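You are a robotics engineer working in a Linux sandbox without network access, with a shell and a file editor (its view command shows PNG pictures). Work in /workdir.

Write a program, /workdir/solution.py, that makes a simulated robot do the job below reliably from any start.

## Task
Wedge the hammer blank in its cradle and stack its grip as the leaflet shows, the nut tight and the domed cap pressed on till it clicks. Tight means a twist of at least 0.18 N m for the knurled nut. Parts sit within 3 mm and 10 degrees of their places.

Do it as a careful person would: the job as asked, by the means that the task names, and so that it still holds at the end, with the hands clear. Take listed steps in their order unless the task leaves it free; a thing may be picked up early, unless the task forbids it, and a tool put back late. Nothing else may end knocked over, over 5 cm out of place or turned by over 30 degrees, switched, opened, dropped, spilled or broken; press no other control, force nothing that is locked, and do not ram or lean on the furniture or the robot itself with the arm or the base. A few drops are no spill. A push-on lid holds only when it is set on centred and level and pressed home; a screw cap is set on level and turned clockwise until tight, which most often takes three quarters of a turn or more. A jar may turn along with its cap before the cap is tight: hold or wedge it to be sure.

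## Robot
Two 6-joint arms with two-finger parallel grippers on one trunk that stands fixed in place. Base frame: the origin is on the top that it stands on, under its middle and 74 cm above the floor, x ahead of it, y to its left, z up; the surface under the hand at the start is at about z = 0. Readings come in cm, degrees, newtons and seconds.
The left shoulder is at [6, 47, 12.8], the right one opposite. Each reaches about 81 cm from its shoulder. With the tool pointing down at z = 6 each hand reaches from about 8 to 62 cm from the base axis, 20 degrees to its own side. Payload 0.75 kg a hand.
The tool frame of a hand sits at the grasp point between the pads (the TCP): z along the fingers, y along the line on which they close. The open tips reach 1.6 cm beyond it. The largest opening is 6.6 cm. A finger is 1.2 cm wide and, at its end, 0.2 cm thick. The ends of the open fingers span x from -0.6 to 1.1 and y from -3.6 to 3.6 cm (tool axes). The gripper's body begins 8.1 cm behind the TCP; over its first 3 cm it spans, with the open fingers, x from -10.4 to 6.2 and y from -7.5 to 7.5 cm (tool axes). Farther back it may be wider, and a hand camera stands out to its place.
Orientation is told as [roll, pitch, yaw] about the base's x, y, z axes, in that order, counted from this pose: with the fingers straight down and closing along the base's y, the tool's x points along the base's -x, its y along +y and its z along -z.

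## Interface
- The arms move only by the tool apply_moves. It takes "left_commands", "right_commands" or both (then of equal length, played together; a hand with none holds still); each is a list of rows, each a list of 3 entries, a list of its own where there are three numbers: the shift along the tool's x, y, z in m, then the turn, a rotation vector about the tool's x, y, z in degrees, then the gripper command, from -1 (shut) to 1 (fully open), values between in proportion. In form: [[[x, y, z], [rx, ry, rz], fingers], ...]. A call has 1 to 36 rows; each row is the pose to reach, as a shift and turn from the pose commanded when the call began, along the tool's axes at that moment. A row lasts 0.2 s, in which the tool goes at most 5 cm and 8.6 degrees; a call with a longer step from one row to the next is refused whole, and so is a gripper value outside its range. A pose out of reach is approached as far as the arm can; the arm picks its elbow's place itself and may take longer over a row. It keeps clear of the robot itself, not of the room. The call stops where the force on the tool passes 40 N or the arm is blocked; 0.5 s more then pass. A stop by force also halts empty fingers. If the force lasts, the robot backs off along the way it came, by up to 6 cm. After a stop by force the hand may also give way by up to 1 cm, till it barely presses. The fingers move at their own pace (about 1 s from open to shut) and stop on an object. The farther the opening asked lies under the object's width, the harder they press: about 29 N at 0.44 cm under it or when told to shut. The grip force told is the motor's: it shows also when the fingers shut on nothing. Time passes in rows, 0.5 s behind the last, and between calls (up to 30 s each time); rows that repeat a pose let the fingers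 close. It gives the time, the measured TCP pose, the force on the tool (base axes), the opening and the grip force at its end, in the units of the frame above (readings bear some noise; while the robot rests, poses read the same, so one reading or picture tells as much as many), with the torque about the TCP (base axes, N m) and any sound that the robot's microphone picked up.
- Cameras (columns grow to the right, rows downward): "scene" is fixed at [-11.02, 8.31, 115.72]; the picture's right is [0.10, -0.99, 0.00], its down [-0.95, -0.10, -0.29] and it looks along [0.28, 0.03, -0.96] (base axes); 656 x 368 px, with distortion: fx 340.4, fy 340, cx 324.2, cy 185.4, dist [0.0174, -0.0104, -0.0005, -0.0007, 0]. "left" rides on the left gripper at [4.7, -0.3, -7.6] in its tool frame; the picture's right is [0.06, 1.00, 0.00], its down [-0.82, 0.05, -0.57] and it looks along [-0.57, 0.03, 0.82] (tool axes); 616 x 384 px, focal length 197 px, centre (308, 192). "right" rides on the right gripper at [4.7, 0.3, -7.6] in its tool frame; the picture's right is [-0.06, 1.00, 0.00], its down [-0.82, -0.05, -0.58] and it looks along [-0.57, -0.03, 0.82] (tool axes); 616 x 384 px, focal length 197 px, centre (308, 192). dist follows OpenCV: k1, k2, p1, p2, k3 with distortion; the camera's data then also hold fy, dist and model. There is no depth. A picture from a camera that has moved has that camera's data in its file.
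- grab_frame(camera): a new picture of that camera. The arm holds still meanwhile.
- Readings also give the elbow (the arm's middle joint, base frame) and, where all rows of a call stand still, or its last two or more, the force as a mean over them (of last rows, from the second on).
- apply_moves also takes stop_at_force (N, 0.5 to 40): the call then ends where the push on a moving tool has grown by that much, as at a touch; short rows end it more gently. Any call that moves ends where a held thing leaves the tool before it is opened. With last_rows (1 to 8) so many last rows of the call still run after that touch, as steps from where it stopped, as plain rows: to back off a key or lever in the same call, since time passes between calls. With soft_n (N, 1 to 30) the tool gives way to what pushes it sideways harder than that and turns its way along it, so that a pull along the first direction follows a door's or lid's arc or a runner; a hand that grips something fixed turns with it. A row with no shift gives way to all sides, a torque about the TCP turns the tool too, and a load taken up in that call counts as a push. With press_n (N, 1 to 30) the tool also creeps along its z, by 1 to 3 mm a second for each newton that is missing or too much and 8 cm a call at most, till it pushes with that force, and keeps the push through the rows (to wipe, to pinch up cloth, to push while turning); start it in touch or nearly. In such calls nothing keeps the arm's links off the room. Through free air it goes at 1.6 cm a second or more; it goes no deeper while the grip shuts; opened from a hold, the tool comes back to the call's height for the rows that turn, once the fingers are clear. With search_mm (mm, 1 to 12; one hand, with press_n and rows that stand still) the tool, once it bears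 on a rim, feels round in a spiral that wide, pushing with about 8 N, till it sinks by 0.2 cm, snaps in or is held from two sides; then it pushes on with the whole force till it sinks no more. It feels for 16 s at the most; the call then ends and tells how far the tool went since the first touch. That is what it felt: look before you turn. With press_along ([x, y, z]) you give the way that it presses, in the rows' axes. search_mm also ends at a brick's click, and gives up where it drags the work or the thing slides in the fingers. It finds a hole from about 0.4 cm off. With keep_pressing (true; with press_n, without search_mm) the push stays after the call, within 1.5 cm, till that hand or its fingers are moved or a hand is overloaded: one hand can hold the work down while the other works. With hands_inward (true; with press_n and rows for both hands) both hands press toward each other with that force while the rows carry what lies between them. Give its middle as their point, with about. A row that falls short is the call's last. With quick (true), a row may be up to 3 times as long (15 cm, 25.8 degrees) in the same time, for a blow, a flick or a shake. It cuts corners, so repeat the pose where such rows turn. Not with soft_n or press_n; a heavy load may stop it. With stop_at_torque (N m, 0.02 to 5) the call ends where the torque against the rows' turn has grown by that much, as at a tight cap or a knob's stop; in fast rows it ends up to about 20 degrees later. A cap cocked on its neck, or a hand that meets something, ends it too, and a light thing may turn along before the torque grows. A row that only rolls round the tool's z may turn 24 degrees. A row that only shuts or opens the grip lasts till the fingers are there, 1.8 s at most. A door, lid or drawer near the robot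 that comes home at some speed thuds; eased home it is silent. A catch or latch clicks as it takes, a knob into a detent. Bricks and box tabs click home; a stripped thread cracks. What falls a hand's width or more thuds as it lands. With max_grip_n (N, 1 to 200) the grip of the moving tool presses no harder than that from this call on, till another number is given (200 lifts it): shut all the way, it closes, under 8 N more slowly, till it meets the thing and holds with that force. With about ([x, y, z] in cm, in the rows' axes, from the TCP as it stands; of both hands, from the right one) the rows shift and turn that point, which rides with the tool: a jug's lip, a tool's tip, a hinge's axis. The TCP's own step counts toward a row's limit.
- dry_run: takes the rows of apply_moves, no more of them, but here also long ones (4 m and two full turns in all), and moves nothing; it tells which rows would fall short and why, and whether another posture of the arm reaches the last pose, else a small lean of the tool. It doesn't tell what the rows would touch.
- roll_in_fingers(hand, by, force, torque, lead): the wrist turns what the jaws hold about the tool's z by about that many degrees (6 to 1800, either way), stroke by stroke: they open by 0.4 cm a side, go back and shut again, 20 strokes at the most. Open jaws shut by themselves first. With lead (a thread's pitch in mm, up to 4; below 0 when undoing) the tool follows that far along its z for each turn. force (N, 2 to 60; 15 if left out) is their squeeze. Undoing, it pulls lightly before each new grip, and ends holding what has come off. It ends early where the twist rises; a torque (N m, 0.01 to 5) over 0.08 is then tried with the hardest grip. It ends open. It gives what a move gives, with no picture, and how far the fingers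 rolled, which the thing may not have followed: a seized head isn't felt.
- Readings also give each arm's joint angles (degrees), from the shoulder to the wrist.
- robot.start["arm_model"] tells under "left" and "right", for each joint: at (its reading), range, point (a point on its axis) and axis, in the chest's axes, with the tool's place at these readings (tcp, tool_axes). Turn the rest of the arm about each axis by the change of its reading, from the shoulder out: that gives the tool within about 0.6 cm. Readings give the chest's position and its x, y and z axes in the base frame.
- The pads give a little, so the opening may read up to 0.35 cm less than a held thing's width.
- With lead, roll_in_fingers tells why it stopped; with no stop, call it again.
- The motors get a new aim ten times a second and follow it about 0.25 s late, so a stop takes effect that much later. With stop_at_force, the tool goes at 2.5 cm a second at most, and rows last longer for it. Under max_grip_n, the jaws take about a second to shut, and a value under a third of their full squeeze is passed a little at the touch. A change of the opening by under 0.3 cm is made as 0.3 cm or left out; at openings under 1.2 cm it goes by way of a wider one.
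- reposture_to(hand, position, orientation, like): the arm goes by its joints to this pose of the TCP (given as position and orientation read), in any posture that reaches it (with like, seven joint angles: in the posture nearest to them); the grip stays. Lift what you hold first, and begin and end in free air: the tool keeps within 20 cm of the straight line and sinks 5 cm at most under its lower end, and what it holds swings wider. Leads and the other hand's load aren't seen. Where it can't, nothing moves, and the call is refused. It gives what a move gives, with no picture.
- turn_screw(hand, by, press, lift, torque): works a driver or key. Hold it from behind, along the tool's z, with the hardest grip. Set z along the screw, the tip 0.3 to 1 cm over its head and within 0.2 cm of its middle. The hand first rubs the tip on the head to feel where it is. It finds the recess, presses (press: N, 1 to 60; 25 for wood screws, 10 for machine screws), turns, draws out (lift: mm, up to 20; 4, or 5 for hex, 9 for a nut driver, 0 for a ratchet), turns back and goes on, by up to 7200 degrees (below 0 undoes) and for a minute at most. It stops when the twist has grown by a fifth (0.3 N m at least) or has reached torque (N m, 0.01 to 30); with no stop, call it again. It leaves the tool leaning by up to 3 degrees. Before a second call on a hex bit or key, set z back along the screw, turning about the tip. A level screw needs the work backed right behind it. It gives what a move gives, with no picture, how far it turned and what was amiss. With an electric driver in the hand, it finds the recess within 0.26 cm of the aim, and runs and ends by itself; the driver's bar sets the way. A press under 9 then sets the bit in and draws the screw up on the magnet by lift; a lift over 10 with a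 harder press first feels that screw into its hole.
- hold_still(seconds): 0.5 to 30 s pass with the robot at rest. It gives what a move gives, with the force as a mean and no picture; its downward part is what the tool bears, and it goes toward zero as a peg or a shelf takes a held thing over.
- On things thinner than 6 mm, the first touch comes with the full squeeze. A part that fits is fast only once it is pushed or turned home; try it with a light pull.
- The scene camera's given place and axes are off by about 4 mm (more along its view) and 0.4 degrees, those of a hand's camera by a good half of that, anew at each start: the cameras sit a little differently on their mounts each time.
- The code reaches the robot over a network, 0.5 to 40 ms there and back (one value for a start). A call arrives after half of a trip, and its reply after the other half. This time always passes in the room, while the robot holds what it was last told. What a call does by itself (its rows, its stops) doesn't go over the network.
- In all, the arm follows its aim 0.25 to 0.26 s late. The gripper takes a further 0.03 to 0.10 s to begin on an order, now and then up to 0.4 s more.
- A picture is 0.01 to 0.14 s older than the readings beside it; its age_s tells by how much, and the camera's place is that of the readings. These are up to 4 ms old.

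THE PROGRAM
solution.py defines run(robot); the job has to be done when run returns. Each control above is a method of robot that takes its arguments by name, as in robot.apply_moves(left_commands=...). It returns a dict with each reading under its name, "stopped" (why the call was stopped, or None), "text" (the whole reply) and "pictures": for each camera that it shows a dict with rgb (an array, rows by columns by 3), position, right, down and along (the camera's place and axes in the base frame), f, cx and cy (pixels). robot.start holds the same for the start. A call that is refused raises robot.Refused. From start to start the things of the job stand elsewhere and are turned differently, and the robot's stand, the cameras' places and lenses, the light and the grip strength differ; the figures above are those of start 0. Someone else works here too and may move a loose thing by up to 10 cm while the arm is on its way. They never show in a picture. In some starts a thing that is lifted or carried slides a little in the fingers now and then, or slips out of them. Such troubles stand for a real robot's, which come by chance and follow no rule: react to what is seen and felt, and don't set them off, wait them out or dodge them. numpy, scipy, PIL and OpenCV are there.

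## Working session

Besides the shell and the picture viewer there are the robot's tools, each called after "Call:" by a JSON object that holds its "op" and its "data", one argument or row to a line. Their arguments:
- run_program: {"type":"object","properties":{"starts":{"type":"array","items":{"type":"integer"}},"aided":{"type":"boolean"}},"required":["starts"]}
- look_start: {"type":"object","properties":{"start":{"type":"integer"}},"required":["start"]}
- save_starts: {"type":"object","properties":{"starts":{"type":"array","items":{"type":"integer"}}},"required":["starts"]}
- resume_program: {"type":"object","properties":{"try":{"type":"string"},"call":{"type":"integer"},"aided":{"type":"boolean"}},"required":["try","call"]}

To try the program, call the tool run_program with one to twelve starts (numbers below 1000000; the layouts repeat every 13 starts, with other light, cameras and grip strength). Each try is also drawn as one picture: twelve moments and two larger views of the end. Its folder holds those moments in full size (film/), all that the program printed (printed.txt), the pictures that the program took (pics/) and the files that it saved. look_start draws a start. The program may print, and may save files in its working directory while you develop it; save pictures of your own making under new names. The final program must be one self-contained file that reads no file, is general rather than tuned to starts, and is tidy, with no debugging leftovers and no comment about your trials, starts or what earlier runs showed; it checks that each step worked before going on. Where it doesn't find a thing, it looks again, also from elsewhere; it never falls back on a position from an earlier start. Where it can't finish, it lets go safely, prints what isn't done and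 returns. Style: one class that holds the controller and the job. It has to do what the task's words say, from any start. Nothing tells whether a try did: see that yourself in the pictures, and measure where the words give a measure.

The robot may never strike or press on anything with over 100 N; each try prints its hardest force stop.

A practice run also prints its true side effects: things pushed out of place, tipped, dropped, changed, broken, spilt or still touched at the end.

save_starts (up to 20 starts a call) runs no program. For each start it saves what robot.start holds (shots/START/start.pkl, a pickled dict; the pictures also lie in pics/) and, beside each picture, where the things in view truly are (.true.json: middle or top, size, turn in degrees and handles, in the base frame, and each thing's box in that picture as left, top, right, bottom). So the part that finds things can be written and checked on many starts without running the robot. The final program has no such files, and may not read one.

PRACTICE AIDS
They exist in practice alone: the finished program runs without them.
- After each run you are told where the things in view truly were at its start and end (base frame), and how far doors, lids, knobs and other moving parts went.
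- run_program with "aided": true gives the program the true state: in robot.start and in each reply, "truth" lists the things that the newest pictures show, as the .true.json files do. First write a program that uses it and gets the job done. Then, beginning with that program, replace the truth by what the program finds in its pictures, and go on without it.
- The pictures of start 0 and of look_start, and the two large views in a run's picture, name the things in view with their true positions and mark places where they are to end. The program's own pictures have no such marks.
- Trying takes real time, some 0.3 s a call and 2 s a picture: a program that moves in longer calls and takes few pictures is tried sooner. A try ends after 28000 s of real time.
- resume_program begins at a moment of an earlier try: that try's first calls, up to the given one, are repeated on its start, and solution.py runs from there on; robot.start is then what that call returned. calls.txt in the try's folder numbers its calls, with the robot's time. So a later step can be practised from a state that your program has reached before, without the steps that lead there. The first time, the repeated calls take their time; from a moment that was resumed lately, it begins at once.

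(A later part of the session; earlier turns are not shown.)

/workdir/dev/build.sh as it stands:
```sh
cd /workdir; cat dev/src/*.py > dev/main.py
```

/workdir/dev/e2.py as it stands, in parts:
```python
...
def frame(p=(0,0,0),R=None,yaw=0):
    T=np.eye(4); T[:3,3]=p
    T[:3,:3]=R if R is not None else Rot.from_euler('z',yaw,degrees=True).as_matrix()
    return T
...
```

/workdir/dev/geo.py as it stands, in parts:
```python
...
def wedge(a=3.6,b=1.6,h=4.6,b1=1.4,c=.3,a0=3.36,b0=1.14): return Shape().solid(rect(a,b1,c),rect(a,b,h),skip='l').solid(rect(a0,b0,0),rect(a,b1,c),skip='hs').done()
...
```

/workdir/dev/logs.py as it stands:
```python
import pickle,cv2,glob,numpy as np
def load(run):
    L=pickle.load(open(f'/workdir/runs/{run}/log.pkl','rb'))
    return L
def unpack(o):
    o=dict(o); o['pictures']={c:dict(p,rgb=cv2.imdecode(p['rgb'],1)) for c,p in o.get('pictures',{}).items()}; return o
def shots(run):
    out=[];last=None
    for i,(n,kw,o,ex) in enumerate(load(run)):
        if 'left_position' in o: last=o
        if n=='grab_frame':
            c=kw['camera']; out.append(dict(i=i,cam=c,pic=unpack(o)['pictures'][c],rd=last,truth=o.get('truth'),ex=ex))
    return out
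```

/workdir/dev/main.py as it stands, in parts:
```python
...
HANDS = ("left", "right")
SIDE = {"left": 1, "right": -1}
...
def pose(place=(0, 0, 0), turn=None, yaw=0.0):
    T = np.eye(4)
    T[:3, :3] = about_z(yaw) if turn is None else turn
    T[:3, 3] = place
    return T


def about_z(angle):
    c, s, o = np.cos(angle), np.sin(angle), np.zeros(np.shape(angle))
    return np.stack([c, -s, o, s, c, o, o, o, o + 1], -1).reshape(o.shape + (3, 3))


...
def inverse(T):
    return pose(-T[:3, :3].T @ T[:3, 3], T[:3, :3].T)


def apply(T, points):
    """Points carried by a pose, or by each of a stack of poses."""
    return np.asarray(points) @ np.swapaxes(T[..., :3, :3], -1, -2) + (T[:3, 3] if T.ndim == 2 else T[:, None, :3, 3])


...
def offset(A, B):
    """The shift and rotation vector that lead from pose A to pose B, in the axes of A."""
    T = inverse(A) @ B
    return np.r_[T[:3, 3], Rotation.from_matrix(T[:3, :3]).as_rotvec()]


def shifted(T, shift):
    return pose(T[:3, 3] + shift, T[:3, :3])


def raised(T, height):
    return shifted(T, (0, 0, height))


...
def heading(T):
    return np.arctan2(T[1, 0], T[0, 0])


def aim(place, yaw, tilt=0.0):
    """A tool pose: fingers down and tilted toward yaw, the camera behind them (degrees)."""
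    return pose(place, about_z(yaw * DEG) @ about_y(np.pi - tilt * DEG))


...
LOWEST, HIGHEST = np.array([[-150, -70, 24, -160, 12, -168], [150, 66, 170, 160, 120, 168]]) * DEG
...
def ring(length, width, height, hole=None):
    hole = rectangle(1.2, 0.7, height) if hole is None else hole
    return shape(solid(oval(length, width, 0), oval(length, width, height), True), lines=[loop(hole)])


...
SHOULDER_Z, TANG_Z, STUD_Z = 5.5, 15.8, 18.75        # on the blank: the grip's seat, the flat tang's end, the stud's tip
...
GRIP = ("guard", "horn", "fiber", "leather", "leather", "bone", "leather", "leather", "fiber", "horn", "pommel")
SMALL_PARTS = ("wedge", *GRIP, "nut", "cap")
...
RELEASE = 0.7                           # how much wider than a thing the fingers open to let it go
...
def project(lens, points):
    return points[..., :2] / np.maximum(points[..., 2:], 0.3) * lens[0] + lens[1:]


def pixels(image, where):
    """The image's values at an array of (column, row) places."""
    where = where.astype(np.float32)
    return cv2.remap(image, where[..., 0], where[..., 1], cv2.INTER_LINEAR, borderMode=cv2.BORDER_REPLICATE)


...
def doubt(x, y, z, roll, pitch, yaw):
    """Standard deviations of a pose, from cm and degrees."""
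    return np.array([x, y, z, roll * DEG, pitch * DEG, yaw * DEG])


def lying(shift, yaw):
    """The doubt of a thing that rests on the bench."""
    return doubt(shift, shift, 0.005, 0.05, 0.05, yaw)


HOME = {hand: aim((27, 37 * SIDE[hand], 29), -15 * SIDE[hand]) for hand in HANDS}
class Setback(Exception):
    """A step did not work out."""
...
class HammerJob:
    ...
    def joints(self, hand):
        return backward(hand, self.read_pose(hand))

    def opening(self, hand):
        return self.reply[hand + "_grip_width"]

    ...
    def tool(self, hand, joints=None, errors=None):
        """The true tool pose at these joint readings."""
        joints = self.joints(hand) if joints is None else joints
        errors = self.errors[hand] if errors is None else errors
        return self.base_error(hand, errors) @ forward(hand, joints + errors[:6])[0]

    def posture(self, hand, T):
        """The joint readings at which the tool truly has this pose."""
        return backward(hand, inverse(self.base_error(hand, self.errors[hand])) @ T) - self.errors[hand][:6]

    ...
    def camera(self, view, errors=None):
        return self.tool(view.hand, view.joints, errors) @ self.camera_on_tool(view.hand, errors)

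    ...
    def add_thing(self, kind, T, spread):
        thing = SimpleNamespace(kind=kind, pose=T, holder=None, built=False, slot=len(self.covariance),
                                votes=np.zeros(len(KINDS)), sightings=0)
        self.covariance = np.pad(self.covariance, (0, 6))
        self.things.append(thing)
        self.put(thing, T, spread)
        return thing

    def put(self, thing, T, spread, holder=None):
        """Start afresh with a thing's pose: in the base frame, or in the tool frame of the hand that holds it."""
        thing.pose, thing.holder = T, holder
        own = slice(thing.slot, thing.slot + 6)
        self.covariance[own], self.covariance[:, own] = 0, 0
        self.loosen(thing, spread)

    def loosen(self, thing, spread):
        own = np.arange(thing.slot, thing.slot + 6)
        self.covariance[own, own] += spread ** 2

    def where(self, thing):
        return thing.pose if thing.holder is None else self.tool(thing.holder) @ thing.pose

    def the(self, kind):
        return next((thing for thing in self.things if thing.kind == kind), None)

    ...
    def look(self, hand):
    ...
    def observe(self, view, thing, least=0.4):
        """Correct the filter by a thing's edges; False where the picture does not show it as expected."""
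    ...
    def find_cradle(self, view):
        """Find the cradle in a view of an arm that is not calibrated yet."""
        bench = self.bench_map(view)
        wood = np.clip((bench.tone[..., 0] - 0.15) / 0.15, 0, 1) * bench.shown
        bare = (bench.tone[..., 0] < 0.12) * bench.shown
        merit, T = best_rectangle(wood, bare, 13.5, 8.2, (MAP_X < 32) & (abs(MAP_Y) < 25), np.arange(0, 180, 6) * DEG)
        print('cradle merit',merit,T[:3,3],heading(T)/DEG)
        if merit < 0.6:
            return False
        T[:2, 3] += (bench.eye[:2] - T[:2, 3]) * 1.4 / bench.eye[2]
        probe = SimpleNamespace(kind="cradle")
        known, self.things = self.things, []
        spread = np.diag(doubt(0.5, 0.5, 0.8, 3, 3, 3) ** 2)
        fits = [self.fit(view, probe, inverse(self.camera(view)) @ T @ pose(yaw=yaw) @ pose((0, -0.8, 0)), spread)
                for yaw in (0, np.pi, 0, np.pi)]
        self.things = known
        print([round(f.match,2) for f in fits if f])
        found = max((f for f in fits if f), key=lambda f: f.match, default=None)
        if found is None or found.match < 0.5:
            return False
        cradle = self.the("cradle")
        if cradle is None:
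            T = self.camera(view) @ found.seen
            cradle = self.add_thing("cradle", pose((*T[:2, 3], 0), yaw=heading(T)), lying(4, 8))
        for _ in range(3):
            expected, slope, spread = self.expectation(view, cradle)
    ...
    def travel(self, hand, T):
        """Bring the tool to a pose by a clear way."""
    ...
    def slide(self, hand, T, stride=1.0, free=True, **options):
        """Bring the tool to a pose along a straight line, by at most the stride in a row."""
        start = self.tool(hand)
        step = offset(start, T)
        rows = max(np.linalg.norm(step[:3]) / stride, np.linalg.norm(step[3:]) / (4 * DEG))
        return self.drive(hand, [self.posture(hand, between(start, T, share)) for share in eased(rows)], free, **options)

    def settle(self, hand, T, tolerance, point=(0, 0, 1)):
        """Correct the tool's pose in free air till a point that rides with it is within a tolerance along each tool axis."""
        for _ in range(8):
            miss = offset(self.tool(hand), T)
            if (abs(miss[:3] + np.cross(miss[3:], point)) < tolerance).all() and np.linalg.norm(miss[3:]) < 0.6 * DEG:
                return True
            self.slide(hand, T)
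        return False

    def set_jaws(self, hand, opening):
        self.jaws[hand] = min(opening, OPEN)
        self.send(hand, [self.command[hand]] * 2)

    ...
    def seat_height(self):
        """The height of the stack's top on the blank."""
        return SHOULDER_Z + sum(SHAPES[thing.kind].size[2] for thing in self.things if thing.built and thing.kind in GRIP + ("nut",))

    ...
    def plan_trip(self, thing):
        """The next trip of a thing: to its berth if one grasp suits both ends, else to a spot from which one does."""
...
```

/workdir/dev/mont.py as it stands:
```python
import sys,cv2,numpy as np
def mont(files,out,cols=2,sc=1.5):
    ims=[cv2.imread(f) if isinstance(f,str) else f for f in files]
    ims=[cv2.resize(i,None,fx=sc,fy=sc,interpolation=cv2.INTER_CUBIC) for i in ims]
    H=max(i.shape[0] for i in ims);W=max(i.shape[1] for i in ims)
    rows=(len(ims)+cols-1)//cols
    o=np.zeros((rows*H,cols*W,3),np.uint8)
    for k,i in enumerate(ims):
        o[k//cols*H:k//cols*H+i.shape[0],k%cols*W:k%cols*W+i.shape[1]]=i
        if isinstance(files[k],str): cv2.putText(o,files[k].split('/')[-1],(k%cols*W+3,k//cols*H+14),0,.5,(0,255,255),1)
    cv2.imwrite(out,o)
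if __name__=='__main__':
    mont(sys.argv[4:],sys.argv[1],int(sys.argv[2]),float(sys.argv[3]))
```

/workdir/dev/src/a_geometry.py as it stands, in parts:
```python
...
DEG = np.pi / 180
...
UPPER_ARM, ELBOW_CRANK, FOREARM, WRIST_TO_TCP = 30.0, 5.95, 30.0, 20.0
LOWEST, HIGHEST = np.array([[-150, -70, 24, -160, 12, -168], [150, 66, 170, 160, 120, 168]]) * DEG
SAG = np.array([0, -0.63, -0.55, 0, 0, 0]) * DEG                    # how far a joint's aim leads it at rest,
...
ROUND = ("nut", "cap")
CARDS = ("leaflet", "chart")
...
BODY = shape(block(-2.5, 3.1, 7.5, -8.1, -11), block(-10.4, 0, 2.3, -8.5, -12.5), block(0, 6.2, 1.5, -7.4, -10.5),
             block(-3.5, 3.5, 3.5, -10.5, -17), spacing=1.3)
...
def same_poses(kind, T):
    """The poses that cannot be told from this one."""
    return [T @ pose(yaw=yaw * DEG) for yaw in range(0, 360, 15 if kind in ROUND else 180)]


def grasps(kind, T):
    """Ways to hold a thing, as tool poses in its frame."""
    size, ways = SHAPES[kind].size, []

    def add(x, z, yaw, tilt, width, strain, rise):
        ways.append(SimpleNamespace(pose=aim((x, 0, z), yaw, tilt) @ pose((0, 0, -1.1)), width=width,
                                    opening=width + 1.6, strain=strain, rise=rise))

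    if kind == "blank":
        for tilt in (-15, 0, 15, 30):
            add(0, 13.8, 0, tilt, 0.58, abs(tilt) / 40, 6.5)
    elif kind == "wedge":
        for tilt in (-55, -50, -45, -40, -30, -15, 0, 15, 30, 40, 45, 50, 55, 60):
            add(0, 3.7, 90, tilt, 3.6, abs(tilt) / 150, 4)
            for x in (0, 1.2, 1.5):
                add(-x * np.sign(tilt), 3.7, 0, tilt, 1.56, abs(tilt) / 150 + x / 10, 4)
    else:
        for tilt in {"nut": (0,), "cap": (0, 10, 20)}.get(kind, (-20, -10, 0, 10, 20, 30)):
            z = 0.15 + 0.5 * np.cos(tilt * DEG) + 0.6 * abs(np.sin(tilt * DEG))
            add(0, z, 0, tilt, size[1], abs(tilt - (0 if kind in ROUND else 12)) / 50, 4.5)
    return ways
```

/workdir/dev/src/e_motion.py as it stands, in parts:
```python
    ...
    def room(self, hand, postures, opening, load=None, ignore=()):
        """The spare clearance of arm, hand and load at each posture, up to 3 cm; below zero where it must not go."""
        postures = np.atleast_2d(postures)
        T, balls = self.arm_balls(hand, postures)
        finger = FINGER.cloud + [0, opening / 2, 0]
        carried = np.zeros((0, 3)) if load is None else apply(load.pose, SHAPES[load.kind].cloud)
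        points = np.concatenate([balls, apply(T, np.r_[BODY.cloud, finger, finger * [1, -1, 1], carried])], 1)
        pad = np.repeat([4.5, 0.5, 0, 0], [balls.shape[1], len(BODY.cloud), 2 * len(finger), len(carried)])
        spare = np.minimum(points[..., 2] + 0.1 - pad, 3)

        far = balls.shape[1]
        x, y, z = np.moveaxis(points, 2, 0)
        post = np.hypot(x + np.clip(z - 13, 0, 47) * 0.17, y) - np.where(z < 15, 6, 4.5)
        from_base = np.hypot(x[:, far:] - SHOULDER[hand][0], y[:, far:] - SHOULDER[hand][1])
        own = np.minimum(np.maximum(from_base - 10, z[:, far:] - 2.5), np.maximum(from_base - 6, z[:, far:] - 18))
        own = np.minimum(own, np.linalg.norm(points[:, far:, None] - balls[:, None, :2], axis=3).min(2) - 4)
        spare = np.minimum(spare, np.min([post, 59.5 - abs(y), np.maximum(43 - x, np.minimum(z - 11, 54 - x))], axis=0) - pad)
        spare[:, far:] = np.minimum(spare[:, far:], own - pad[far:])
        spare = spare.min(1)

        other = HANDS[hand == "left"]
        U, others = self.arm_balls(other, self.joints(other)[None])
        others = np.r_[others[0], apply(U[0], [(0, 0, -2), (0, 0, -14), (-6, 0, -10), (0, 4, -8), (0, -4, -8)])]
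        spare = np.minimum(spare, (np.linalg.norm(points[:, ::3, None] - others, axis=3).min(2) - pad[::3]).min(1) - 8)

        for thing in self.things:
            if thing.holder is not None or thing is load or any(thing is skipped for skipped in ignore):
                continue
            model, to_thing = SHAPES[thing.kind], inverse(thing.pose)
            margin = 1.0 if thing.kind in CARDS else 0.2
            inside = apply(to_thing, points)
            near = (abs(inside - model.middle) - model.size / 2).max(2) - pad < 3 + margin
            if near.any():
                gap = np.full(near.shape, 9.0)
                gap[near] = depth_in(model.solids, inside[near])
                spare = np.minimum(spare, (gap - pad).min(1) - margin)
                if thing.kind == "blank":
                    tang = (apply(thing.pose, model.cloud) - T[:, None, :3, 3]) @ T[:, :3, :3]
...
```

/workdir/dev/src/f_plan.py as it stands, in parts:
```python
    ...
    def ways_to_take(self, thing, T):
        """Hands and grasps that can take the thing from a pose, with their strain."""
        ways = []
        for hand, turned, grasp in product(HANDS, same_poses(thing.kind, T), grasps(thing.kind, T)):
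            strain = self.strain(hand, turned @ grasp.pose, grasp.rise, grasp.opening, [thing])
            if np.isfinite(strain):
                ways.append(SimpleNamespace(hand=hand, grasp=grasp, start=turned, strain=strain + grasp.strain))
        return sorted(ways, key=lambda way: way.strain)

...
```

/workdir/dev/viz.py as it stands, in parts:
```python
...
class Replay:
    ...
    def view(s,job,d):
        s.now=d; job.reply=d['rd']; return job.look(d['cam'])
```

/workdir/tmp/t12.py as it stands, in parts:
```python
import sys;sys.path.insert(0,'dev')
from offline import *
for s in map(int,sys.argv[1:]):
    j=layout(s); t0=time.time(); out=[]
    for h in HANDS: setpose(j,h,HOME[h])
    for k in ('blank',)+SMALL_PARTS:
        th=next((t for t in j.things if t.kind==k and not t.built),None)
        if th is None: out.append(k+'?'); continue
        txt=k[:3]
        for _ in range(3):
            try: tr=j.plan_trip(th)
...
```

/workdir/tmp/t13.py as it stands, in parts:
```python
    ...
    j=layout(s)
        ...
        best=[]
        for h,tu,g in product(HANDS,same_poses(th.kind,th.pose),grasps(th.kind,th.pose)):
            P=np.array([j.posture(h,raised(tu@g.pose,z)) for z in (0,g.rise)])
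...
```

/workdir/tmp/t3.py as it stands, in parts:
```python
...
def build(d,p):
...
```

```bash
cd /workdir && head -9 runs/007_start0/printed.txt | sed -E 's/(row [0-9]+), [0-9, ]+/\1.. /' ; python - <<'E'
import sys;sys.path.insert(0,'dev')
from viz import *
L=load('007_start0')
for n,kw,o,ex in L:
    if n=='dry_run': print({k:(v if k!='text' else '') for k,v in o.items()}); break
S=shots('007_start0')
mont([(255*(d['pic']['rgb'][::-1,::-1,::-1]/255.)**.7).astype(np.uint8) for d in S]+[cv2.imread('shots/4/pics/000_scene.png')[60:330,200:620]],'tmp/a.png',2,1.5)
E
```

```text
post yaw-90 t0 z2 mine<0 at 16.5 row 9 | left hand would fall short: row 17.. (row 17: the arm would meet the robot's body; short by 0.8 cm and 0.0 degrees; no clear posture reaches the last pose from here; it does with the tool turned by [-21.0, 
post yaw-90 t20 z2 mine<0 at 13.0 row 16 | left hand would fall short: row 27.. (row 27: the arm would meet the robot's body; short by 0.8 cm and 0.0 degrees; no clear posture reaches the last pose from here; it does with the tool turned by [0.0, 14.0, -5.0] degrees about the base axes)
post yaw-90 t30 z2 mine<0 at 20.0 row 2 | every row is in reach
post yaw-90 t40 z2 mine<0 at 14.0 row 14 | every row is in reach
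post yaw0 t0 z2 mine<0 at 14.0 row 14 | left hand would fall short: row 22.. (row 22: the arm would meet the robot's body; short by 0.8 cm and 0.0 degrees; no clear posture reaches the last pose from here)
post yaw0 t0 z8 mine<0 at 12.0 row 18 | left hand would fall short: row 25.. (row 25: the arm would meet the robot's body; short by 0.5 cm and 0.0 degrees; no clear posture reaches the last pose from here)
post yaw-45 t0 z2 mine<0 at 13.0 row 16 | left hand would fall short: row 23.. (row 23: the arm would meet the robot's body; short by 0.7 cm and 0.0 degrees; no clear posture reaches the last pose from here)
post yaw60 t0 z2 mine<0 at 12.5 row 17 | left hand would fall short: row 26.. (row 26: the arm would meet the robot's body; short by 0.3 cm and 0.0 degrees; no clear posture reaches the last pose from here)
post yaw-90 t0 z12 mine<0 at 15.0 row 12 | every row is in reach
{'stopped': None, 'text': '', 'left hand would fall short': "row 17, 18, 19, 20, 21, 22, 23, 24, 25, 26, 27, 28, 29, 30, 31 (row 17: the arm would meet the robot's body; short by 0.8 cm and 0.0 degrees; no clear posture reaches the last pose from here; it does with the tool turned by [-21.0, 21.0, 0.0] degrees about the base axes)", 'pictures': {}}
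```

View /workdir/tmp/a.png

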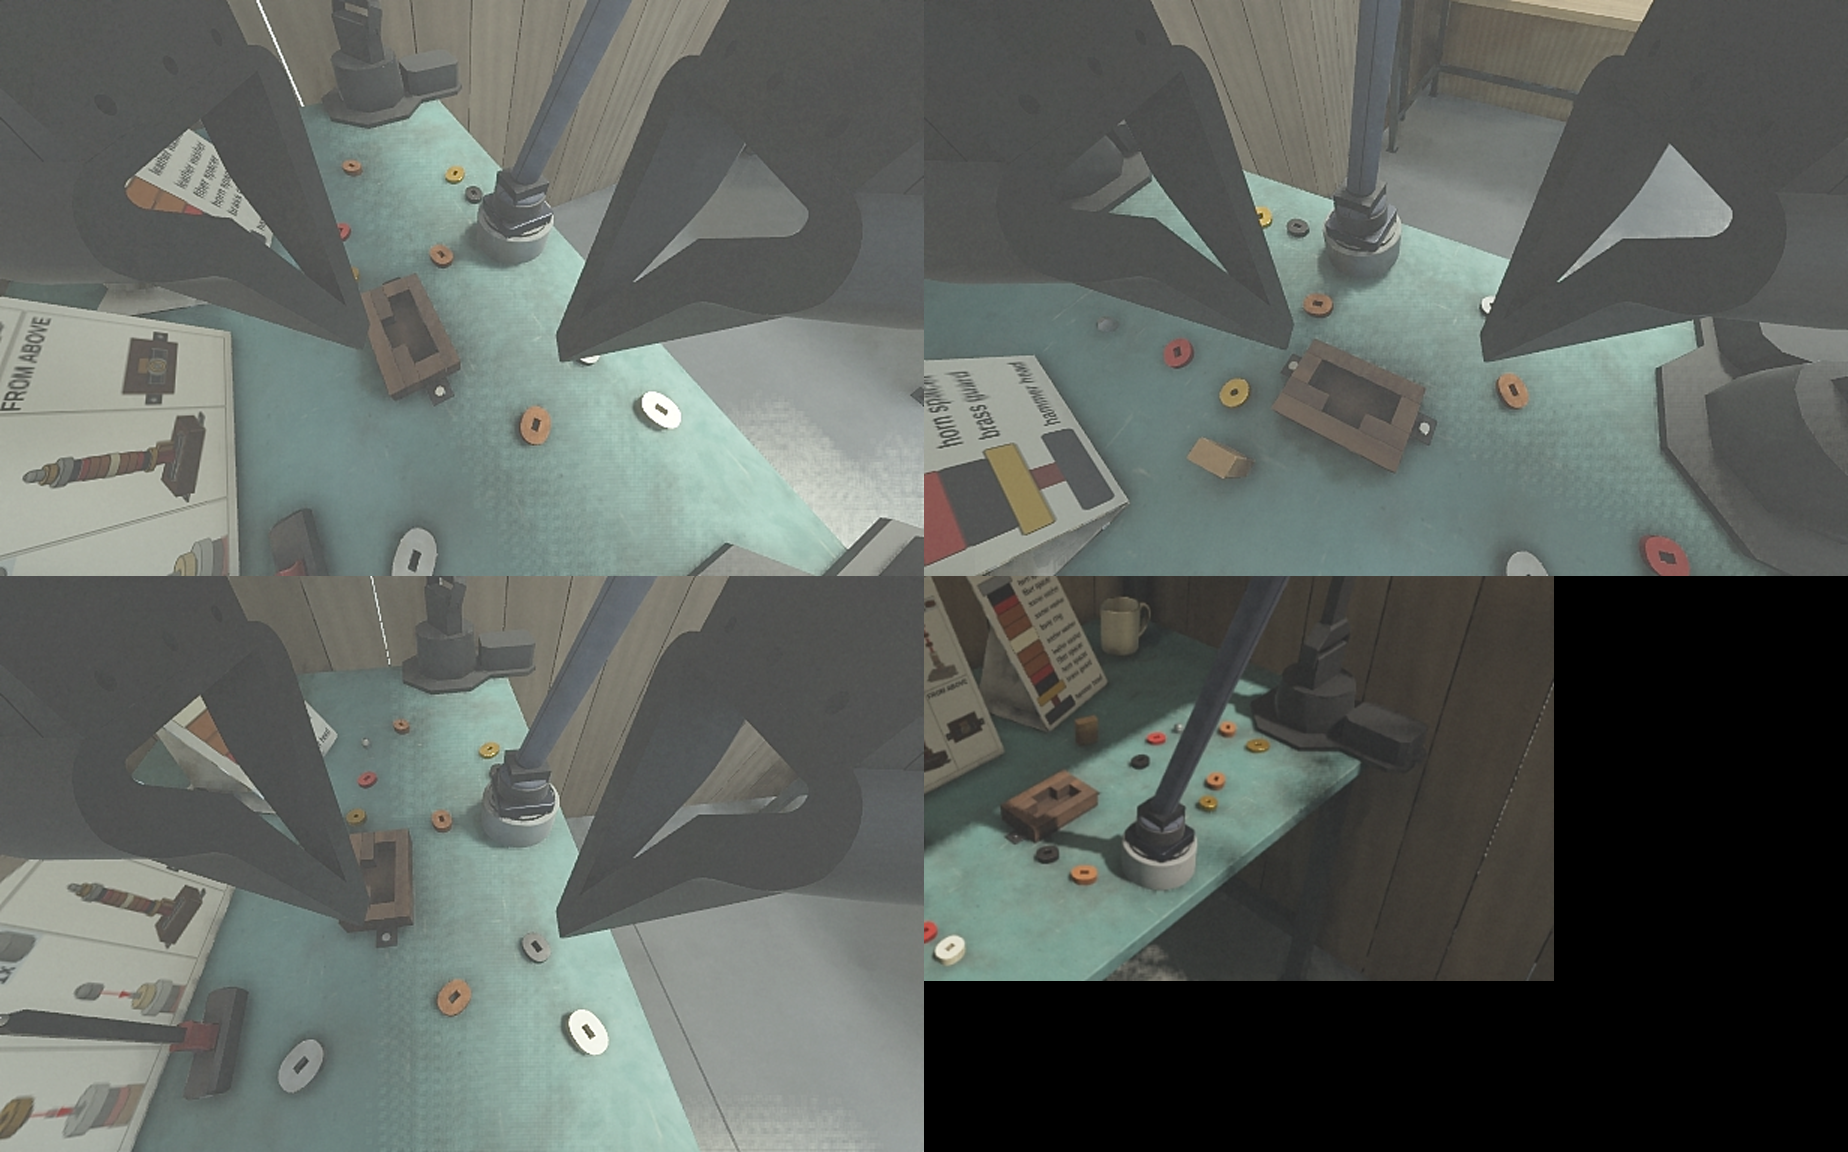

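```bash
cd /workdir && cat > tmp/t14.py <<'E'
import sys;sys.path.insert(0,'dev')
from viz import *
R6=Replay('006_start0'); j=HammerJob(R6)
v=R6.view(j,R6.shots[3]); j.find_cradle(v)
for i in (4,8,9,6,2,5): j.observe(R6.view(j,R6.shots[i]),j.the('cradle'))
R=Replay('007_start0'); j.robot=R; out=[]
for d in R.shots:
    v=R.view(j,d); print(j.observe(v,j.the('cradle'))); C=j.camera(v)
    for ax in (1,0):
        if abs(C[ax,3])<10 or (ax==1 and d is R.shots[1]): continue
        A,Z=np.meshgrid(np.arange(-20,12,.05),np.arange(36,-3,-.05)); P=np.dstack([A,0*A,Z] if ax==1 else [0*A,A+4,Z])
        im=(255*(pixels(v.rgb,project(v.lens,apply(inverse(C),P)))[:,:,::-1]/255.)**.7).astype(np.uint8).copy()
        for a in range(-20,12,2):
            for z in range(0,36,2): cv2.circle(im,(int((a+20)*20),int((36-z)*20)),2 if (a==(0 if ax else -4) or z%10==0) else 1,(0,0,255),-1)
        out.append(im); print(C[:3,3]); break
mont(out,'tmp/a.png',3,.9)
E
python tmp/t14.py
```

```text
cradle merit 0.9084088206291199 [17.77  5.77  0.  ] 90.0
[np.float64(0.73), np.float64(0.92), np.float64(0.73), np.float64(0.92)]
True
[19.22 23.64 31.97]
True
[23.53 13.29 31.69]
True
[ 9.83 27.96 32.05]
```

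View /workdir/tmp/a.png

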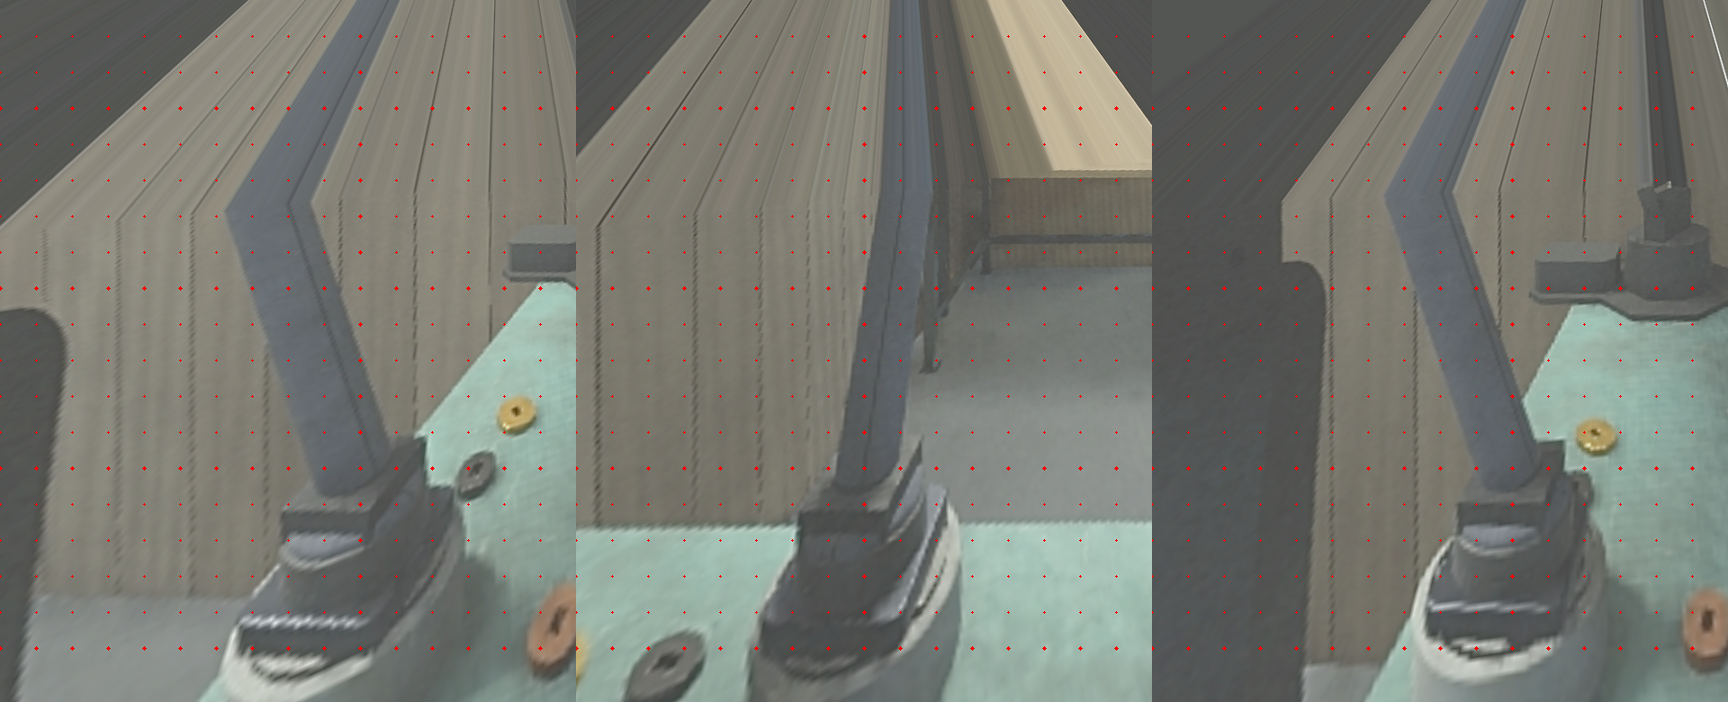

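```bash
cd /workdir && python - <<'E'
p='/workdir/dev/src/e_motion.py'; s=open(p).read()
s=s.replace('''        post = np.hypot(x + np.clip(z - 13, 0, 47) * 0.17, y) - np.where(z < 15, 6, 4.5)
''','''        post = np.min([np.maximum(np.hypot(x, y) - 5.3, z - 6.3), np.maximum(np.hypot(x, y) - 3.4, z - 10.8),
                       np.hypot(x + 0.5 + np.clip(z - 10, 0, 40) * 0.32, y) - 2.4], axis=0)
''')
s=s.replace('''        own = np.minimum(np.maximum(from_base - 10, z[:, far:] - 2.5), np.maximum(from_base - 6, z[:, far:] - 18))
        own = np.minimum(own, np.linalg.norm(points[:, far:, None] - balls[:, None, :2], axis=3).min(2) - 4)
''','''        own = np.minimum(np.maximum(from_base - 10.8, z[:, far:] - 2.5),
                         np.maximum(from_base - np.where(abs(hand_points[:, 1]) > 4, 9.3, 7), z[:, far:] - 18))
        own = np.minimum(own, np.linalg.norm(points[:, far:, None] - balls[:, None, :2], axis=3).min(2) - 4)
''')
s=s.replace('''        points = np.concatenate([balls, apply(T, np.r_[BODY.cloud, finger, finger * [1, -1, 1], carried])], 1)
''','''        hand_points = np.r_[BODY.cloud, finger, finger * [1, -1, 1], carried]
        points = np.concatenate([balls, apply(T, hand_points)], 1)
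''')
s=s.replace("margin = 1.0 if thing.kind in CARDS else 0.2","margin = 1.0 if thing.kind in CARDS else 0.05 if thing.built else 0.2")
open(p,'w').write(s)
p='/workdir/dev/src/a_geometry.py'; s=open(p).read()
s=s.replace("[150, 66, 170, 160, 120, 168]","[150, 66, 159, 160, 120, 168]")
s=s.replace('''def grasps(kind, T):
    """Ways to hold a thing, as tool poses in its frame."""''','''def grasps(kind, T, loose=False):
    """Ways to hold a thing, as tool poses in its frame; loose ones will do only to set it down elsewhere."""''')
s=s[:s.index('    else:\n        for tilt in {"nut"')]+'''    else:
        tilts = (-35, -25, -12, 0, 12, 25, 35) if loose else {"nut": (0,), "cap": (0, 10, 20)}.get(kind, (-20, -10, 0, 10, 20, 30))
        for tilt, yaw in product(tilts, (0, -25, 25, -60, 60, 90) if loose and kind not in ROUND else (0,)):
            z = 0.15 + 0.5 * np.cos(tilt * DEG) + 0.6 * abs(np.sin(tilt * DEG))
            width = np.hypot(size[0] * np.sin(yaw * DEG), size[1] * np.cos(yaw * DEG))
            add(0, z, yaw, tilt, width, abs(tilt - (0 if kind in ROUND else 12)) / 50 + abs(yaw) / 150, 3.5)
    return ways


'''
open(p,'w').write(s)
p='/workdir/dev/src/f_plan.py'; s=open(p).read()
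s=s.replace("same_poses(thing.kind, T), grasps(thing.kind, T)):","same_poses(thing.kind, T), grasps(thing.kind, T, True)):")
open(p,'w').write(s)
E
sh dev/build.sh; sed -i 's/grasps(th.kind,th.pose))/grasps(th.kind,th.pose,True))/' tmp/t13.py
export OMP_NUM_THREADS=1; (python tmp/t12.py 0 1 2 3 4 5 6 > tmp/o1 2>&1 &  python tmp/t12.py 7 8 9 10 11 12 > tmp/o2 2>&1; wait); cat tmp/o1 tmp/o2 | sed 's/ | /|/g'
```

```text
0 9s bla L0/0.0|wed L0/1.7 L-40/0.5 w3.6 [-54.  33.  84. -31.  89. -46.]|gua R20/0.6|hor L10/0.3|fib R20/0.6|lea L30/1.2|lea R20/0.6|bon L10/0.6|lea R20/0.7|lea L10/0.5|fib L10/1.2|hor R20/0.8|pom L10/0.4|nut L0/0.5|cap R20/0.9
1 34s bla L0/0.0|wed R55/1.6 w3.6 [  56.   50.   61.   44.  103. -128.]|gua R-10/1.3|hor R10/0.5|fib R20/0.9|lea L10/0.3|lea R0/0.6|bon L10/0.7|lea R10/0.5|lea L20/0.5|fib L20/1.1|hor R-10/1.6|pom L0/0.6|nut R0/0.5|cap R-12/1.9 R0/0.5
2 10s bla L0/0.0|wed R-40/1.2 w3.6 [61. 49. 55. 34. 97. 59.]|gua R30/1.8|hor L20/0.8|fib R10/0.3|lea L10/0.4|lea R10/0.4|bon L-20/1.7|lea R10/0.4|lea L10/0.3|fib L0/0.6|hor R10/0.4|pom L-10/1.6|nut R0/0.5|cap R0/0.5
3 22s bla L0/0.1|wed R0/1.8 R-40/0.6 w3.6 [58. 42. 68. 33. 94. 53.]|gua R20/0.7|hor L10/0.4|fib R0/0.6|lea L0/0.7|lea R10/0.5|bon L10/0.7|lea R-35/1.9 R10/0.4|lea L10/0.3|fib L-35/1.9 L10/0.4|hor R10/0.3|pom L10/0.3|nut R0/0.5|cap R0/0.5
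4 7s bla L0/0.0|wed L45/1.1 w3.6 [-56.  48.  59. -36. 100. 127.]|gua R-20/2.1|hor L10/0.5|fib R10/0.3|lea L10/0.4|lea R10/0.5|bon L-20/1.6|lea R30/1.2|lea L20/0.6|fib L-20/1.6|hor R10/0.3|pom L10/0.7|nut R0/0.5|cap R0/0.5
5 8s bla L0/0.0|wed R-40/0.6 w3.6 [58. 42. 69. 33. 93. 52.]|gua R20/1.4|hor L0/0.8|fib R0/0.6|lea L10/0.4|lea R20/0.5|bon L10/0.4|lea R-20/2.0|lea L20/0.7|fib L-20/1.8|hor R10/0.8|pom L0/0.9|nut R0/0.5|cap R0/0.5
6 21s bla L0/0.0|wed FAIL(0 fits,70 takes)|gua R30/1.8|hor L12/1.7 L10/0.3|fib R0/0.6|lea L10/0.8|lea R10/0.6|bon L10/0.3|lea R-20/1.6|lea L10/0.4|fib L-25/1.9 L10/0.4|hor R10/0.4|pom L10/0.6|nut?|cap R0/0.5
7 10s bla L0/0.0|wed R0/1.7 R-40/0.6 w3.6 [57. 42. 69. 33. 93. 51.]|gua R-20/1.6|hor L10/0.5|fib R10/0.3|lea L10/0.4|lea R0/0.6|bone?|lea R20/0.8|lea L10/0.3|fiber?|hor R-10/1.0|pom L10/0.3|nut R0/0.5|cap R0/0.5
8 14s bla L0/0.1|wed R-40/0.8 w3.6 [65. 46. 61. 36. 92. 60.]|gua R-35/2.0 R10/0.4|hor L20/0.8|fib L10/0.4|lea L-20/2.2|lea R10/0.3|bon L10/0.5|lea R0/0.5|lea L10/0.5|fib L20/1.9|hor R20/0.8|pom L-10/1.5|nut R0/0.5|cap R0/0.6
9 10s bla L0/0.0|wed L-40/1.2 w3.6 [-54.  34.  84. -32.  89. -46.]|gua R-20/2.0|hor L10/0.3|fib R20/0.4|lea L20/0.9|lea L10/0.5|bon L30/1.9|lea R20/1.3|lea L10/0.4|fib L-25/2.1 L10/0.3|hor R30/1.0|pom L10/0.3|nut L0/0.5|cap R20/0.9
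10 14s bla L0/0.2|wed FAIL(0 fits,21 takes)|gua R25/1.9 R10/0.4|hor R10/0.3|fib R20/0.8|lea L20/0.8|lea R10/0.3|bon L10/0.5|lea R20/0.8|lea L10/0.5|fib L10/0.5|hor R-10/1.2|pom L10/0.5|nut R0/0.5|cap R0/0.7
11 15s bla L0/0.0|wed L0/1.7 L-40/0.6 w3.6 [-57.  40.  73. -33.  92. -51.]|gua R10/0.5|hor L20/0.5|fib R10/0.3|lea L10/0.3|lea R10/0.3|bon L10/0.3|lea R10/0.3|lea L20/0.8|fib L-25/1.9 L10/0.4|hor R10/1.0|pom L10/0.6|nut R0/1.6|cap R10/0.7
12 15s bla L0/0.0|wed R45/1.1 w3.6 [  56.   47.   61.   36.   99. -127.]|gua R30/0.9|hor R10/0.6|fib R10/0.3|lea L10/1.0|lea R10/0.3|bon L10/0.6|lea R-20/1.5|lea L10/0.5|fib L0/0.7|hor R-25/1.9 R10/0.4|pom L0/1.0|nut R0/0.5|cap R0/0.5
```

```bash
cd /workdir && cat > dev/src/g_handle.py <<'E'
    # ------------------------------------------------------------ taking and setting down

    def check(self, hand, *wanted):
        """Take a picture and correct the filter by what it shows near by; True if the wanted things are as expected."""
        view = self.look(hand)
        found = all([self.observe(view, thing) for thing in wanted])
        eye = self.camera(view)[:3, 3]
        for thing in self.things:
            if (thing.kind == "cradle" or thing.holder is None and not thing.built and np.linalg.norm(thing.pose[:3, 3] - eye) < 25) \
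                    and not any(thing is other for other in wanted):
                self.observe(view, thing, 0.6)
        return found

    def take(self, thing, trip):
        hand, grasp = trip.hand, trip.grasp
        self.make_way(hand)
        self.put(thing, trip.start, lying(0.3, 5))
        self.jaws[hand] = grasp.opening
        self.travel(hand, raised(thing.pose @ grasp.pose, grasp.rise))
        for height in (1.4, 0):
            if not self.check(hand, thing):
                raise Setback(f"the {thing.kind} is not where it was")
            self.slide(hand, raised(thing.pose @ grasp.pose, height))
            self.settle(hand, raised(thing.pose @ grasp.pose, height), (0.15, 0.15, 0.3 if height else 0.06), tries=2)
        self.set_jaws(hand, 0)
        if abs(self.opening(hand) - grasp.width + 0.1) > 0.35:
            raise Setback(f"the fingers did not close on the {thing.kind}")
        inside = inverse(self.tool(hand)) @ thing.pose
        pinched = apply(inside @ grasp.pose, (0, 0, 1.1))
        self.put(thing, shifted(inside, (0, -pinched[1], 0)), doubt(0.2, 0.1, 0.15, 2, 3, 3), hand)
        self.slide(hand, raised(self.tool(hand), grasp.rise if thing.kind != "blank" else 4))
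        if not self.check(hand, thing):
            raise Setback(f"the {thing.kind} is not in the fingers")

    def make_way(self, hand):
        """Send the other arm home."""
        other = HANDS[hand == "left"]
        if np.linalg.norm(self.tool(other)[:3, 3] - HOME[other][:3, 3]) > 3:
            self.travel(other, HOME[other])

    def carrying(self, thing, T):
        """The tool pose that gives a held thing a pose."""
        return T @ inverse(thing.pose)

    def let_go(self, thing, spread):
        hand = thing.holder
        self.put(thing, self.where(thing), spread)
        self.set_jaws(hand, self.opening(hand) + 0.15 + RELEASE)

    def set_down(self, thing, T):
        hand = thing.holder
        self.travel(hand, self.carrying(thing, raised(T, 3)))
        self.check(hand, thing)
        self.slide(hand, self.carrying(thing, raised(T, 0.5)))
        self.slide(hand, self.carrying(thing, raised(T, -0.05)), 0.3, False)
        self.let_go(thing, lying(0.3, 4))
        self.put(thing, pose((*thing.pose[:2, 3], 0), yaw=heading(thing.pose)), lying(0.3, 4))
        self.slide(hand, raised(self.tool(hand), 3.5))

E
cat > dev/src/h_job.py <<'E'
    # ------------------------------------------------------------ the steps

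    def fit_blank(self, blank, berth):
        hand, cradle = blank.holder, self.the("cradle")
        inside = inverse(cradle.pose) @ berth

        def tool_at(height):
            return self.carrying(blank, raised(cradle.pose @ inside, height))

        self.travel(hand, tool_at(4))
        for height in (2.8, 2.8):
            self.loosen(blank, doubt(0.1, 0.1, 0.05, 0.5, 0.5, 0.5))
            self.loosen(cradle, lying(0.05, 0.1))
            if not self.check(hand, blank, cradle):
                raise Setback("the blank or the cradle is not as expected")
            self.settle(hand, tool_at(height), (0.04, 0.04, 0.15), blank.pose[:3, 3])
        self.slide(hand, tool_at(-0.2), 0.4, False)
        self.note("blank", (inverse(cradle.pose) @ self.where(blank))[:3, 3])
        self.check(hand, blank, cradle)
        self.let_go(blank, doubt(0.1, 0.1, 0.1, 1, 1, 1))
        blank.built = True
        self.check(hand, blank, cradle)
        self.slide(hand, raised(self.tool(hand), 6.5))
        self.check(hand, blank, cradle)
        self.note("blank", offset(cradle.pose @ inside, blank.pose))

    def fit_wedge(self, wedge, berth):
        hand, cradle = wedge.holder, self.the("cradle")
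        inside = inverse(cradle.pose) @ berth

        def tool_at(height):
            return self.carrying(wedge, raised(cradle.pose @ inside, height))

        self.travel(hand, tool_at(3.2))
        for height in (2.6, 2.6):
            self.loosen(wedge, doubt(0.05, 0.05, 0.05, 0.5, 0.5, 0.5))
            self.loosen(cradle, lying(0.05, 0.1))
            if not self.check(hand, wedge, cradle):
                raise Setback("the wedge or the cradle is not as expected")
            self.settle(hand, tool_at(height), (0.04, 0.04, 0.15), wedge.pose[:3, 3])
        for height in (1.5, 0.8, 0.4, 0, -0.4, -0.8, -1.2):
            self.slide(hand, tool_at(height), 0.4, False)
            self.note("wedge", height, (inverse(cradle.pose) @ self.where(wedge))[:3, 3], self.reply[hand + "_wrist_force"], self.reply["text"][:100])
            self.look(hand)
        self.slide(hand, self.tool(hand), free=False)
        self.let_go(wedge, doubt(0.1, 0.1, 0.1, 1, 1, 1))
        wedge.built = True
        self.slide(hand, self.tool(hand) @ pose((0, 0, -4)))
        self.check(hand, wedge, cradle)
        self.note("wedge", offset(cradle.pose @ inside, wedge.pose))

    def fit_ring(self, ring, berth):
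        hand, blank = ring.holder, self.the("blank")
        turn = heading(inverse(blank.pose) @ berth)

        def tool_at(height, ahead=0.0):
            return self.carrying(ring, blank.pose @ pose(yaw=turn) @ pose((ahead, 0, height)))

        self.travel(hand, tool_at(STUD_Z + 1.2, 2.2))
        self.loosen(ring, doubt(0.05, 0.03, 0.05, 0.5, 1, 1))
        self.loosen(blank, doubt(0.1, 0.1, 0.05, 0.2, 0.2, 0.3))
        if not self.check(hand, ring, blank):
            raise Setback("the ring or the blank is not as expected")
        self.slide(hand, tool_at(STUD_Z + 0.6))
        ok = self.settle(hand, tool_at(STUD_Z + 0.35), (0.08, 0.02, 0.15), ring.pose[:3, 3])
        self.note("ring", ok, (inverse(blank.pose) @ self.where(ring))[:3, 3])
        self.look(hand)
        low = max(self.seat_height(), STUD_Z - 6)
        for height in (STUD_Z - 0.7, max(low, STUD_Z - 3.5), low):
            self.slide(hand, tool_at(height), 0.4, False)
            self.note("ring", height, (inverse(blank.pose) @ self.where(ring))[:3, 3], self.reply[hand + "_wrist_force"])
            self.look(hand)
        self.let_go(ring, doubt(0.05, 0.05, 0.1, 1, 1, 3))
        self.put(ring, blank.pose @ pose((0, 0, self.seat_height()), yaw=turn), doubt(0.05, 0.05, 0.1, 1, 1, 3))
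        ring.built = True
        self.slide(hand, raised(self.tool(hand), STUD_Z + 1 - low), 1.5)
        self.note("seated", self.check(hand, ring))

    def bring(self, kind):
        thing = next(thing for thing in self.things if thing.kind == kind and not thing.built)
        while True:
            trip = self.plan_trip(thing)
            self.note("trip", kind, trip.hand, trip.last, trip.strain)
            self.take(thing, trip)
            if trip.last:
                break
            self.set_down(thing, trip.end)
        getattr(self, "fit_ring" if kind in GRIP else "fit_" + kind)(thing, trip.end)

    def note(self, *what):
        pass
E
python - <<'E'
p='/workdir/dev/src/e_motion.py'; s=open(p).read()
s=s.replace("def settle(self, hand, T, tolerance, point=(0, 0, 1)):","def settle(self, hand, T, tolerance, point=(0, 0, 1), tries=8):")
s=s.replace('''        for _ in range(8):
            miss = offset(self.tool(hand), T)
            if (abs(miss[:3] + np.cross(miss[3:], point)) < tolerance).all() and np.linalg.norm(miss[3:]) < 0.6 * DEG:
                return True
            self.slide(hand, T)
        return False''','''        along = about_z(heading(T))
        for attempt in range(tries + 1):
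            now = self.tool(hand)
            miss = (apply(T, point) - apply(now, point)) @ along
            self.note("settle", miss, np.linalg.norm(offset(now, T)[3:]) / DEG, (self.posture(hand, T) - self.joints(hand)) / DEG)
            if (abs(miss) < tolerance).all() and np.linalg.norm(offset(now, T)[3:]) < 0.8 * DEG:
                return True
            if attempt < tries:
                self.slide(hand, T)
        return False''').replace('is within a tolerance along each tool axis','is within a tolerance ahead, sideways and up')
open(p,'w').write(s)
p='/workdir/dev/src/d_finding.py'; s=open(p).read()
s=s.replace("        print('cradle merit',merit,T[:3,3],heading(T)/DEG)\n","").replace("        print([round(f.match,2) for f in fits if f])\n","").replace("for yaw in (0, np.pi, 0, np.pi)]","for yaw in (0, np.pi) * 4]")
open(p,'w').write(s)
E
cat > dev/devbase.py <<'E'

import pickle, base64, zlib, copy
np.set_printoptions(precision=2,suppress=True,linewidth=200)
NAME={'forged hammer blank':'blank','oak wedge':'wedge','brass guard':'guard','horn spacer':'horn','fiber spacer':'fiber','leather washer':'leather','bone ring':'bone','steel pommel':'pommel','knurled nut':'nut','domed cap':'cap','leaflet':'leaflet','grip chart':'chart'}
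def truth_pose(t):
    k=NAME[t['name']]; c=np.array(t['centre'],float); y=t['yaw']*DEG
    if k in CARDS: return pose((c[0],c[1],0),yaw=y+np.pi/2)@pose((-9.65,0,0))
    return pose((c[0],c[1],0),yaw=y)
class DevBase(HammerJob):
    base_call=0
    def ncall(s): return len(s.robot.log)-1+s.base_call
    def note(s,*w):
        with open('notes.txt','a') as f: print(s.ncall(),'%.0fs'%s.reply['time'],*[('%.2f'%x if isinstance(x,float) else x) for x in w],file=f)
    def note_fit(s,v,t,f):
        s.note('  fit',t.kind,*(('none',) if f is None else (float(f.match),f.count,'%.0f'%f.surprise,f.moved[:3],f.moved[3:]/DEG)))
    def state(s):
        return dict(errors=copy.deepcopy(s.errors),things=[(t.kind,t.pose.copy(),t.holder,t.built) for t in s.things],command=dict(s.command),lead=copy.deepcopy(s.lead),mount=s.mount)
    def checkpoint(s,name):
        d={k:v for k,v in s.__dict__.items() if k not in('robot','reply','views')}; d['base_call']=s.ncall()
        pickle.dump(d,open(f'cp_{name}_{s.ncall()}.pkl','wb')); s.note('CHECKPOINT',name)
    def restore(s,blob): s.__dict__.update(pickle.loads(zlib.decompress(base64.b64decode(blob))))
    def __init__(s,robot):
        if CHECKPOINT: s.robot=robot; s.reply=robot.start; s.restore(CHECKPOINT)
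        else: super().__init__(robot)
    def truths(s):
        T={}
        for n,kw,o,ex in s.robot.log:
            for t in o.get('truth') or []: T[(t['name'],tuple(np.round(t['centre'])))]=t
        return list(T.values())
    def aided_survey(s):
        for h in ('right','left'):
            T=s.tool(h); up=raised(T,max(0,29-T[2,3]))
            if s.posture(h,up)[2]>LOWEST[2]: s.slide(h,up,2.5)
            s.travel(h,HOME[h]); s.look(h)
        for h in ('right','left'):
            k=SIDE[h]; s.make_way(h); V=[]
            for x,y,z,yaw,t in ((17,14,27,-90,0),(22,14,29,0,0),(14,12,24,-135,0),(8,20,25,-90,-10),(18,27,28,-80,-15)):
                s.travel(h,aim((x,y*k,z),yaw*k,t)); v=s.look(h); V.append(v)
                if len(V)==1: s.note('cradle',s.find_cradle(v))
                else: s.observe(v,s.the('cradle'))
        for t in s.truths():
            if t['name'] in NAME: s.add_thing(NAME[t['name']],truth_pose(t),lying(.3,3))
        s.note('things',len(s.things))
E
cat > dev/e4.py <<'E'
class Dev(DevBase):
    def main(s):
        if not CHECKPOINT: s.aided_survey()
        done=sum(t.built for t in s.things)
        for k in (('blank',)+SMALL_PARTS)[done:4]:
            s.checkpoint(k); s.bring(k)
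E
cat > dev/mk.sh <<'E'
# usage: sh dev/mk.sh experiment.py [checkpoint.pkl]
cd /workdir; sh dev/build.sh
( cat dev/main.py; python -c "
import sys,zlib,base64
print('\nCHECKPOINT=%r'%(base64.b64encode(zlib.compress(open(sys.argv[1],'rb').read())).decode() if len(sys.argv)>1 else None))" $2; cat dev/devbase.py $1 dev/harness.py ) > solution.py
python -c "import solution" && echo built
E
sh dev/mk.sh dev/e4.py; python -m pyflakes solution.py 2>&1 | head
```

```text
built
python3.13: No module named pyflakes
```

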